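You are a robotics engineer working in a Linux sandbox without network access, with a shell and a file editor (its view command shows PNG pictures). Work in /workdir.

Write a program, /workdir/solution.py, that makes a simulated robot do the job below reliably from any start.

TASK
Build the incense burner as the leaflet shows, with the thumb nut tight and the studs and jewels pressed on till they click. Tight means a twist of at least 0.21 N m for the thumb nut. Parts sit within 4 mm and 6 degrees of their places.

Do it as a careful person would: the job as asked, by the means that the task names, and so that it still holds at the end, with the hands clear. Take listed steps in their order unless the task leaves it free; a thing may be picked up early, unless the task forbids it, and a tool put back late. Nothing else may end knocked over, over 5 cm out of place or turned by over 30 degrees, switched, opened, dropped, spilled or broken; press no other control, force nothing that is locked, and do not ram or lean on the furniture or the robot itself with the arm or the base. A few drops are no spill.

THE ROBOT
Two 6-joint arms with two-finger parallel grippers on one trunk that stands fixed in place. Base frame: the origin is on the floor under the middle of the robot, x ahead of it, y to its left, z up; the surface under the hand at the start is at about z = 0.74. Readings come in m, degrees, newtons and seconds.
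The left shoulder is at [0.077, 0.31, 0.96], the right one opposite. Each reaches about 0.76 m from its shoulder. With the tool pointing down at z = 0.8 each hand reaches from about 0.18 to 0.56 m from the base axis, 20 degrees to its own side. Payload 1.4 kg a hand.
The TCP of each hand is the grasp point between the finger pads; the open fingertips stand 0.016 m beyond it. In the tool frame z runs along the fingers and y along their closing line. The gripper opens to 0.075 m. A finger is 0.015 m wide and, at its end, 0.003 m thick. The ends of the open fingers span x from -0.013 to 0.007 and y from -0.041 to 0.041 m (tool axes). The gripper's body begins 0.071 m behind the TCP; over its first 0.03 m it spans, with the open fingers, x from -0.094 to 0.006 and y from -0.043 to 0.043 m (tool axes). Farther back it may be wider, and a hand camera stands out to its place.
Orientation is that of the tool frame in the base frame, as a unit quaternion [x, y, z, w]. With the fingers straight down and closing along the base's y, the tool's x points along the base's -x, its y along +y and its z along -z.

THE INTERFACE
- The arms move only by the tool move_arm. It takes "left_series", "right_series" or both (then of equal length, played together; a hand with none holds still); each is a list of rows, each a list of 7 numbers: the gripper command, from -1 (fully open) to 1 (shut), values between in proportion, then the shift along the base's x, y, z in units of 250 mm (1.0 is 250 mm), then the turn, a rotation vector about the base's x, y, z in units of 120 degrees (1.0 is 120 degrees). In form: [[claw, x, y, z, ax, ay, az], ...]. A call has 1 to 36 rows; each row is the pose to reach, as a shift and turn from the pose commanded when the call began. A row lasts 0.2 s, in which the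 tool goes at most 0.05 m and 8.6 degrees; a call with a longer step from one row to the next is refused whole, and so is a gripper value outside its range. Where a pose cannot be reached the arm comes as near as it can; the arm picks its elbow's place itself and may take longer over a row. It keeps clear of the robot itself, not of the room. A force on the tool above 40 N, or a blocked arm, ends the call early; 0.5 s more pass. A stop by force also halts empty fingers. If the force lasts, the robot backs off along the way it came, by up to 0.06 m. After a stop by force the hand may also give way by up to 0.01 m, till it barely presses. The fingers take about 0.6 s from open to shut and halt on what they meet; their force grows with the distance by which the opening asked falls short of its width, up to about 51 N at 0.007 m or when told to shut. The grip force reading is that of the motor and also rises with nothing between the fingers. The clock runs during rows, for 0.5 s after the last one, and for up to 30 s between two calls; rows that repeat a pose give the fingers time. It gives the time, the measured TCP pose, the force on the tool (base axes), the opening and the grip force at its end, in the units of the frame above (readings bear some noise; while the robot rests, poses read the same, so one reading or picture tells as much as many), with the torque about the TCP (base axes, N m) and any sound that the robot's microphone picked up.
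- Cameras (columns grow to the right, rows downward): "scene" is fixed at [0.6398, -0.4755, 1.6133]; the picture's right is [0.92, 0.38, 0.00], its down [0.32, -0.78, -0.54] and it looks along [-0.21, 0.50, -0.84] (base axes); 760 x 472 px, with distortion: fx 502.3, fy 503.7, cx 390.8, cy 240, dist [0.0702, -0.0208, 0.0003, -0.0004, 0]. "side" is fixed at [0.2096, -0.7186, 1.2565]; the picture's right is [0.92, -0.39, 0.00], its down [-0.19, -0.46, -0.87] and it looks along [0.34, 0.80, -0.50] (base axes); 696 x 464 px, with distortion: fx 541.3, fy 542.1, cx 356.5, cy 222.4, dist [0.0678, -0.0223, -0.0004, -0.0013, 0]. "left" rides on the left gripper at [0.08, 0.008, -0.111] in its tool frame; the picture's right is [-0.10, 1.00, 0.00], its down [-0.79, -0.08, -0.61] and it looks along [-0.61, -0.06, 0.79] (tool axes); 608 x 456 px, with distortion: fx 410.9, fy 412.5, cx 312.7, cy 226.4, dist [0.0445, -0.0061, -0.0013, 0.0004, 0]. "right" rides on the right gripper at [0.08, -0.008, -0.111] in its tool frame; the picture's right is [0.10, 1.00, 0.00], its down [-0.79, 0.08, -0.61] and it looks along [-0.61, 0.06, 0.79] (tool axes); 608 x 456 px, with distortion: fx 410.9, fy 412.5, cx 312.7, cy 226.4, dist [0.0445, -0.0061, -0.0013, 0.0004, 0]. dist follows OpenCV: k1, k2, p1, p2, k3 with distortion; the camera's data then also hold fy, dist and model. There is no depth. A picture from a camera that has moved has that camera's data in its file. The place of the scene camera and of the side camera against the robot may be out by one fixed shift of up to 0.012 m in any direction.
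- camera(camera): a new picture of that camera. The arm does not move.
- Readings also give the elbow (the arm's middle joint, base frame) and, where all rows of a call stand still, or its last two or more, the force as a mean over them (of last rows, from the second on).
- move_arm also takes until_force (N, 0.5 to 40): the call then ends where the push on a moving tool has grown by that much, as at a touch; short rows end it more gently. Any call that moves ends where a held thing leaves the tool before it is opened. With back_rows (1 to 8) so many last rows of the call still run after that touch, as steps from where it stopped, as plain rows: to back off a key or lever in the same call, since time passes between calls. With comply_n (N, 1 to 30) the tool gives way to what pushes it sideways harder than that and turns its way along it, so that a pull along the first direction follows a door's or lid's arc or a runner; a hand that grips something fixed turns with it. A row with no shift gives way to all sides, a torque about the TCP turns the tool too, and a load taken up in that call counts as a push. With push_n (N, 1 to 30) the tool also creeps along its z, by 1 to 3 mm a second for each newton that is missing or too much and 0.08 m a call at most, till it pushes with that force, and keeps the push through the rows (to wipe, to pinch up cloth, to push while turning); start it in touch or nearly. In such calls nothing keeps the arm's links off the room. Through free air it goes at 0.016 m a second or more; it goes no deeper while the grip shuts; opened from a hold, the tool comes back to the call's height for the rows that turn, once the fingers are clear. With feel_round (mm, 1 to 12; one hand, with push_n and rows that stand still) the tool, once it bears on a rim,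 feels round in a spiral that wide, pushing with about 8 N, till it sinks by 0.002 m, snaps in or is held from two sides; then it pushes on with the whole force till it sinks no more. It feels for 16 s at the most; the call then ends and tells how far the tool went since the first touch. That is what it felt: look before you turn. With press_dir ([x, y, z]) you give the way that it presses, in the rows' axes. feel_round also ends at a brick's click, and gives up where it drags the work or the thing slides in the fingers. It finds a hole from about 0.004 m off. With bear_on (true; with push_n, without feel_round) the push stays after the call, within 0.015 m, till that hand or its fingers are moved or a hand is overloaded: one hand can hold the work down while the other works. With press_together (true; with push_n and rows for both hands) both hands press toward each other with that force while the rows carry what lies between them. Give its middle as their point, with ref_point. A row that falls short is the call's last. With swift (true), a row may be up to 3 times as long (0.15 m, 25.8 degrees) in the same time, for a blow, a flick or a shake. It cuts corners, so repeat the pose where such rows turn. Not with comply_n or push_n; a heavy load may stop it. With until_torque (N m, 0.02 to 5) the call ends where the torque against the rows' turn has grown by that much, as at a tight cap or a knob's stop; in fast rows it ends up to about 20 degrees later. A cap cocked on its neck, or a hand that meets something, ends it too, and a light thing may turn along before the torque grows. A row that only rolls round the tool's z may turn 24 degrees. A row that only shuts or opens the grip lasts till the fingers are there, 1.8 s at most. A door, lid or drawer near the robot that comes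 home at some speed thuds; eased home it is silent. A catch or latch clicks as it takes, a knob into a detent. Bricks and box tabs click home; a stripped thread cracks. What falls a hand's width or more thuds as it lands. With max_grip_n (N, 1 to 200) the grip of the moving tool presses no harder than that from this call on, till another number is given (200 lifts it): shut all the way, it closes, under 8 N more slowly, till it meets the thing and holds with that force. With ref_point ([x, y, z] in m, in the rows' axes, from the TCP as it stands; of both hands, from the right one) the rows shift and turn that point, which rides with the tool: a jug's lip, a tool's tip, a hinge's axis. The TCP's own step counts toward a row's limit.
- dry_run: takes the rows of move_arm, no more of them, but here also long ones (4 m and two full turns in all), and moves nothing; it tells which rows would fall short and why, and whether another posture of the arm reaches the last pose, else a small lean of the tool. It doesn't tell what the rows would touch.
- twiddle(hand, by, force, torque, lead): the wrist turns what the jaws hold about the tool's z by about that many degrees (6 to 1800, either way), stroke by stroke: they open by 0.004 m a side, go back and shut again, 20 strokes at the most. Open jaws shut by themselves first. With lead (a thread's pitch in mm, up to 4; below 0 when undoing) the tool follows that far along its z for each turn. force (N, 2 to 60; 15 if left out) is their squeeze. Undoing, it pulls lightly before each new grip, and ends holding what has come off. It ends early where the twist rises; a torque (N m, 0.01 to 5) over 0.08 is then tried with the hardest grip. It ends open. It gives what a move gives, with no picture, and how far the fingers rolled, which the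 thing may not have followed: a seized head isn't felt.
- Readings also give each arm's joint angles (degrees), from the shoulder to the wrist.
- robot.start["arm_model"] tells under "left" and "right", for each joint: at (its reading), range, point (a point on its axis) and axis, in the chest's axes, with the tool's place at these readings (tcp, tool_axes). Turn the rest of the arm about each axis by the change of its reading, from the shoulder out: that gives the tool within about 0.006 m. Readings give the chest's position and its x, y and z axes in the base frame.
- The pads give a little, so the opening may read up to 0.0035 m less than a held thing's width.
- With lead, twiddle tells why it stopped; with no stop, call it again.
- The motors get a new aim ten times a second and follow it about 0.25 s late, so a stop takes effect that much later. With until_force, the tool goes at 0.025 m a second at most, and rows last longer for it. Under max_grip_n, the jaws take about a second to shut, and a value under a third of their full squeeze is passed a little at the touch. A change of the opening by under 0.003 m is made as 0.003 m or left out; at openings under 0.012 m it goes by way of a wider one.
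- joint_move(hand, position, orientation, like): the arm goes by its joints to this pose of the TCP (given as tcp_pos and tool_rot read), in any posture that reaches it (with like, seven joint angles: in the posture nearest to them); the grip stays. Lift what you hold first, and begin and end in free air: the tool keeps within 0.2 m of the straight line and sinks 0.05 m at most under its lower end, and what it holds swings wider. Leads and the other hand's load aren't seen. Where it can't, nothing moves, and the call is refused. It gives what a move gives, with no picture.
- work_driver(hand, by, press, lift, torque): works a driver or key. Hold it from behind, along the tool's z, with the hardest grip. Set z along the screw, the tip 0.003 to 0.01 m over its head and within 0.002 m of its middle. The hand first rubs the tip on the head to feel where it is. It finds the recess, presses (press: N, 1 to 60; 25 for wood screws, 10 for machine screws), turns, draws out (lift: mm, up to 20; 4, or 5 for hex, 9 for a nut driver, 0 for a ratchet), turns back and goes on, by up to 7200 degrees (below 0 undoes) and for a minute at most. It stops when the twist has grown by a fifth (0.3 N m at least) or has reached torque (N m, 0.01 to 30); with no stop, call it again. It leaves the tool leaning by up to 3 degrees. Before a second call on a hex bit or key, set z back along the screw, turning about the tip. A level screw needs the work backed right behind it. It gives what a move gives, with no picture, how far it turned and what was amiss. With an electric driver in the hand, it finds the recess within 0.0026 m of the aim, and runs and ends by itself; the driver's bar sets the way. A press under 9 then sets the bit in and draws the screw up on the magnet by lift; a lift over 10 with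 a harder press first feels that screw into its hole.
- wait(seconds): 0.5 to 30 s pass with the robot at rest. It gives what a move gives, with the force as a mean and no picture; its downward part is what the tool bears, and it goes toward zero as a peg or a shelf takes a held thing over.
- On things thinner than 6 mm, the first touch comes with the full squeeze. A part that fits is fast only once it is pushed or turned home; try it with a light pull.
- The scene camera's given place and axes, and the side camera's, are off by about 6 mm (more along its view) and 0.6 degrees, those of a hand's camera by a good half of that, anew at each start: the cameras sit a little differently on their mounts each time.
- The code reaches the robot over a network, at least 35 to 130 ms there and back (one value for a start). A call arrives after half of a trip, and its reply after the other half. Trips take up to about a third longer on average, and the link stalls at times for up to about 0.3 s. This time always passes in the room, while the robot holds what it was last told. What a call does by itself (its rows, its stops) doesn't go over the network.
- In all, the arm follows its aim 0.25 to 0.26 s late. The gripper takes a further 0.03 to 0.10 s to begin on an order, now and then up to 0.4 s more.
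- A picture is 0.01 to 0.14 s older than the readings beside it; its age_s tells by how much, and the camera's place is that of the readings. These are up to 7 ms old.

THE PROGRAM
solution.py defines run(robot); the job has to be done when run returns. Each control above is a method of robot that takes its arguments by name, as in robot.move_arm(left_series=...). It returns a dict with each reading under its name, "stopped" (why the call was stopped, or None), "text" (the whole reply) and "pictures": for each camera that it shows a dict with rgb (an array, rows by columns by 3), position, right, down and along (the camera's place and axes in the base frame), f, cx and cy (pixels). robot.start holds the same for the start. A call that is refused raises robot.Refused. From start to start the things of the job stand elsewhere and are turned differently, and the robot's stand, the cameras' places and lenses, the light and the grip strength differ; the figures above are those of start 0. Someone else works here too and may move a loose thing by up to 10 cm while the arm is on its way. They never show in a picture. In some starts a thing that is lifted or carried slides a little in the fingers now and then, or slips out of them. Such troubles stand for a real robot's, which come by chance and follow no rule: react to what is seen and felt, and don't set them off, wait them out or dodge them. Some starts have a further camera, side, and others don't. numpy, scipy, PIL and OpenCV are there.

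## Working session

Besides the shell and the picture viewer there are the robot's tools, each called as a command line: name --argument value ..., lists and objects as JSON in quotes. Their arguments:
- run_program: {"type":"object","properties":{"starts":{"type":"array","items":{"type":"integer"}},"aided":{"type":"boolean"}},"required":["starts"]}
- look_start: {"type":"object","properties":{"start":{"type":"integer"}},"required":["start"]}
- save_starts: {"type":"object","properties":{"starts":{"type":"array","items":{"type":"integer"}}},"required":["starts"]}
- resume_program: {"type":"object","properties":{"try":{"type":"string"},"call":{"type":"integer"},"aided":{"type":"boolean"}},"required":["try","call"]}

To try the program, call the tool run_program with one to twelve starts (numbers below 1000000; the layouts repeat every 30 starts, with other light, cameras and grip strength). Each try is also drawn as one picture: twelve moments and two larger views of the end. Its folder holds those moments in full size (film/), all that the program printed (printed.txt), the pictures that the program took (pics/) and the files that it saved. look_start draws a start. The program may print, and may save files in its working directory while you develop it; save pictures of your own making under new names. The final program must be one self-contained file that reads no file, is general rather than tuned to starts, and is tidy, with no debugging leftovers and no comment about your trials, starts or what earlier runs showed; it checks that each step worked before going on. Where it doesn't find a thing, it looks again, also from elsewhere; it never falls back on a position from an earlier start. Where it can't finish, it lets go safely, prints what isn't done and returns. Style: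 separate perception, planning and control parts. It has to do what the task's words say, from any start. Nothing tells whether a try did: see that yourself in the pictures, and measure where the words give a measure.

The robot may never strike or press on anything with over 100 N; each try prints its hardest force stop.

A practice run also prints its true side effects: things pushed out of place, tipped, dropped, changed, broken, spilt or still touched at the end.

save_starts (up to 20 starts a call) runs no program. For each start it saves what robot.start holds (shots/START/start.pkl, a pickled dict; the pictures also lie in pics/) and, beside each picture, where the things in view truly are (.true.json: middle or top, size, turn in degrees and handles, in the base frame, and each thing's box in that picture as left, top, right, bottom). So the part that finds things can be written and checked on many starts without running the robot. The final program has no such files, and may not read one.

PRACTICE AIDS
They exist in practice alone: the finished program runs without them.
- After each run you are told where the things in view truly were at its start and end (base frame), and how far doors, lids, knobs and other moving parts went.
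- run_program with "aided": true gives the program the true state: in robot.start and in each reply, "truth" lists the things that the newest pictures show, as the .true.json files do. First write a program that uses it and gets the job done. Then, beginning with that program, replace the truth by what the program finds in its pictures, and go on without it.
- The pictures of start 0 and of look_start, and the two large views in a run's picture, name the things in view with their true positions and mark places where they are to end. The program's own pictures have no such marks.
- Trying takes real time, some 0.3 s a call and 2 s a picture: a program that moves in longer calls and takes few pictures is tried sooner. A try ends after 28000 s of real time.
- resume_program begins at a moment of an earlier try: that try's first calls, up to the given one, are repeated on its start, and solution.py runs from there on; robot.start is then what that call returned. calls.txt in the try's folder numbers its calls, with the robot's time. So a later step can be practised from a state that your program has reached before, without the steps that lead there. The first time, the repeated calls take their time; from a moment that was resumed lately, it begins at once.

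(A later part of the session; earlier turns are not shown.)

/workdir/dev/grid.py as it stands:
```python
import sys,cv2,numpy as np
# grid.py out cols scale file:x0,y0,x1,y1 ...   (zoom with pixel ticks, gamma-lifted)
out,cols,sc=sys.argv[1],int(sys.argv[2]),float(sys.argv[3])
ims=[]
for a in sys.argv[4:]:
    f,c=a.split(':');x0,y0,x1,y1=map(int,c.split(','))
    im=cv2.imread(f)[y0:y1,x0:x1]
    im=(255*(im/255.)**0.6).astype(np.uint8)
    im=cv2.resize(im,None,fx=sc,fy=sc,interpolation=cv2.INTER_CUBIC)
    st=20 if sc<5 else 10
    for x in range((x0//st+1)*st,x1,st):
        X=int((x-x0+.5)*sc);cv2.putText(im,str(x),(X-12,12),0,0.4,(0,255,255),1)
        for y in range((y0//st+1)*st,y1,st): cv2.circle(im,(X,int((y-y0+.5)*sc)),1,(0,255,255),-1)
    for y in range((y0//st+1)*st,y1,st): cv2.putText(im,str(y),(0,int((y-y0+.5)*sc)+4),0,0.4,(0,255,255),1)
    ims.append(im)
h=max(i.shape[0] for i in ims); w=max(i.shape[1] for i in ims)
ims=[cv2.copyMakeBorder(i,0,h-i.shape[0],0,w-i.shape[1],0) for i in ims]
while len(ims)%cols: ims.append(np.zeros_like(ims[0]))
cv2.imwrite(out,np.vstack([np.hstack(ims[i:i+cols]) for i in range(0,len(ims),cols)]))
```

View /workdir/dev/v.png

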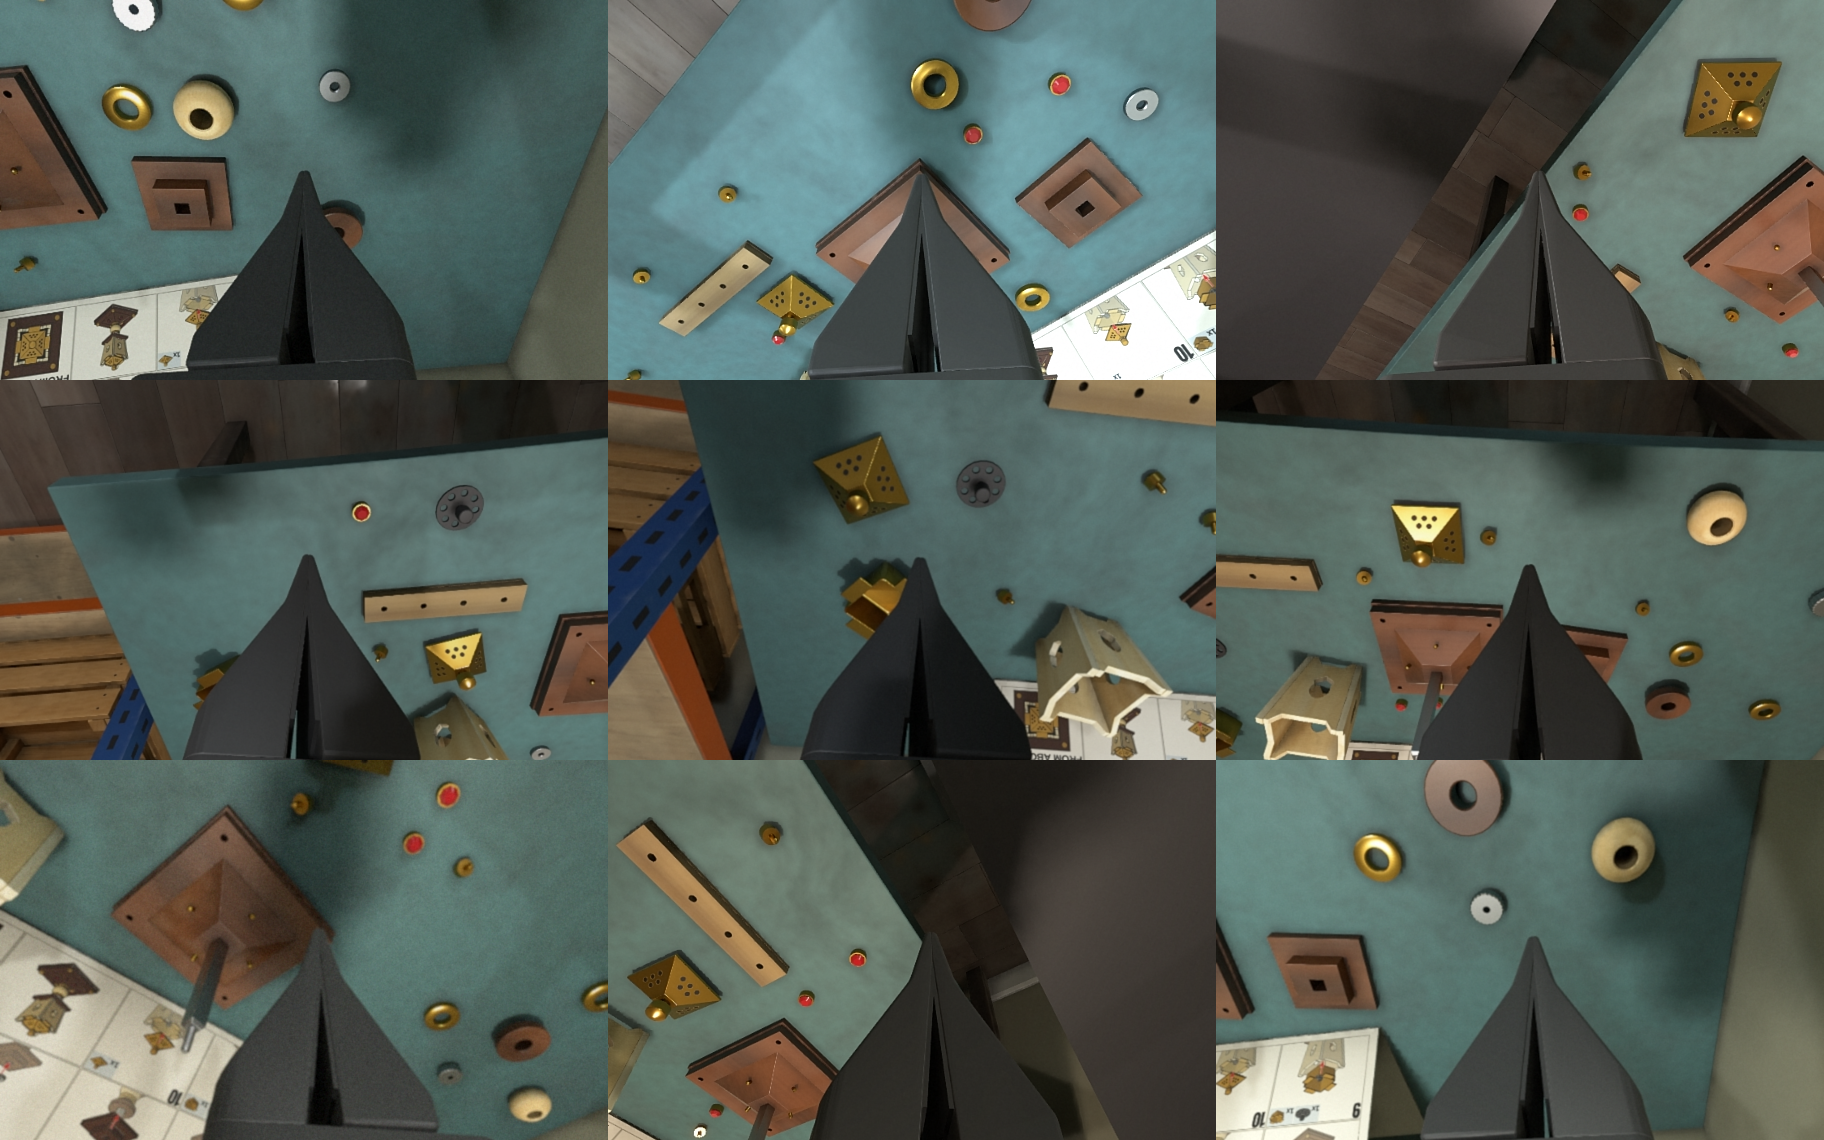

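```bash
cd /workdir && python3 - <<'E'
import pickle,cv2,numpy as np
for s in (1,3):
  log=pickle.load(open(f'runs/006_start{s}/log.pkl','rb'))
  for h in ['right']:
    for name,f in [('open',lambda g:g>.07),('shut',lambda g:g<.004)]:
        L=[(r['pictures'][c]['rgb'],l[h+'_finger_gap']) for t,c,r,l in log if c==h and f(l[h+'_finger_gap'])]
        print([g for _,g in L])
        cv2.imwrite(f'dev/f_{s}_{name}.png',np.mean([a for a,_ in L],0)[...,::-1])
E
python3 dev/grid.py dev/v.png 3 2.8 dev/f_1_open.png:10,150,230,390 dev/f_1_shut.png:195,150,435,390 dev/f_1_open.png:390,150,608,400; P=runs/004_start0/pics; python3 dev/grid.py dev/v2.png 2 3 $P/134_side.png:290,190,490,360 $P/137_side.png:290,190,490,360
```

```text
[0.0745, 0.0745, 0.0745]
[0.0, 0.0, 0.0, 0.0]
[0.075, 0.075, 0.075, 0.075]
[0.0, 0.0, 0.0, 0.0][ WARN:0@0.030] global loadsave.cpp:1063 imwrite_ Unsupported depth image for selected encoder is fallbacked to CV_8U.
```

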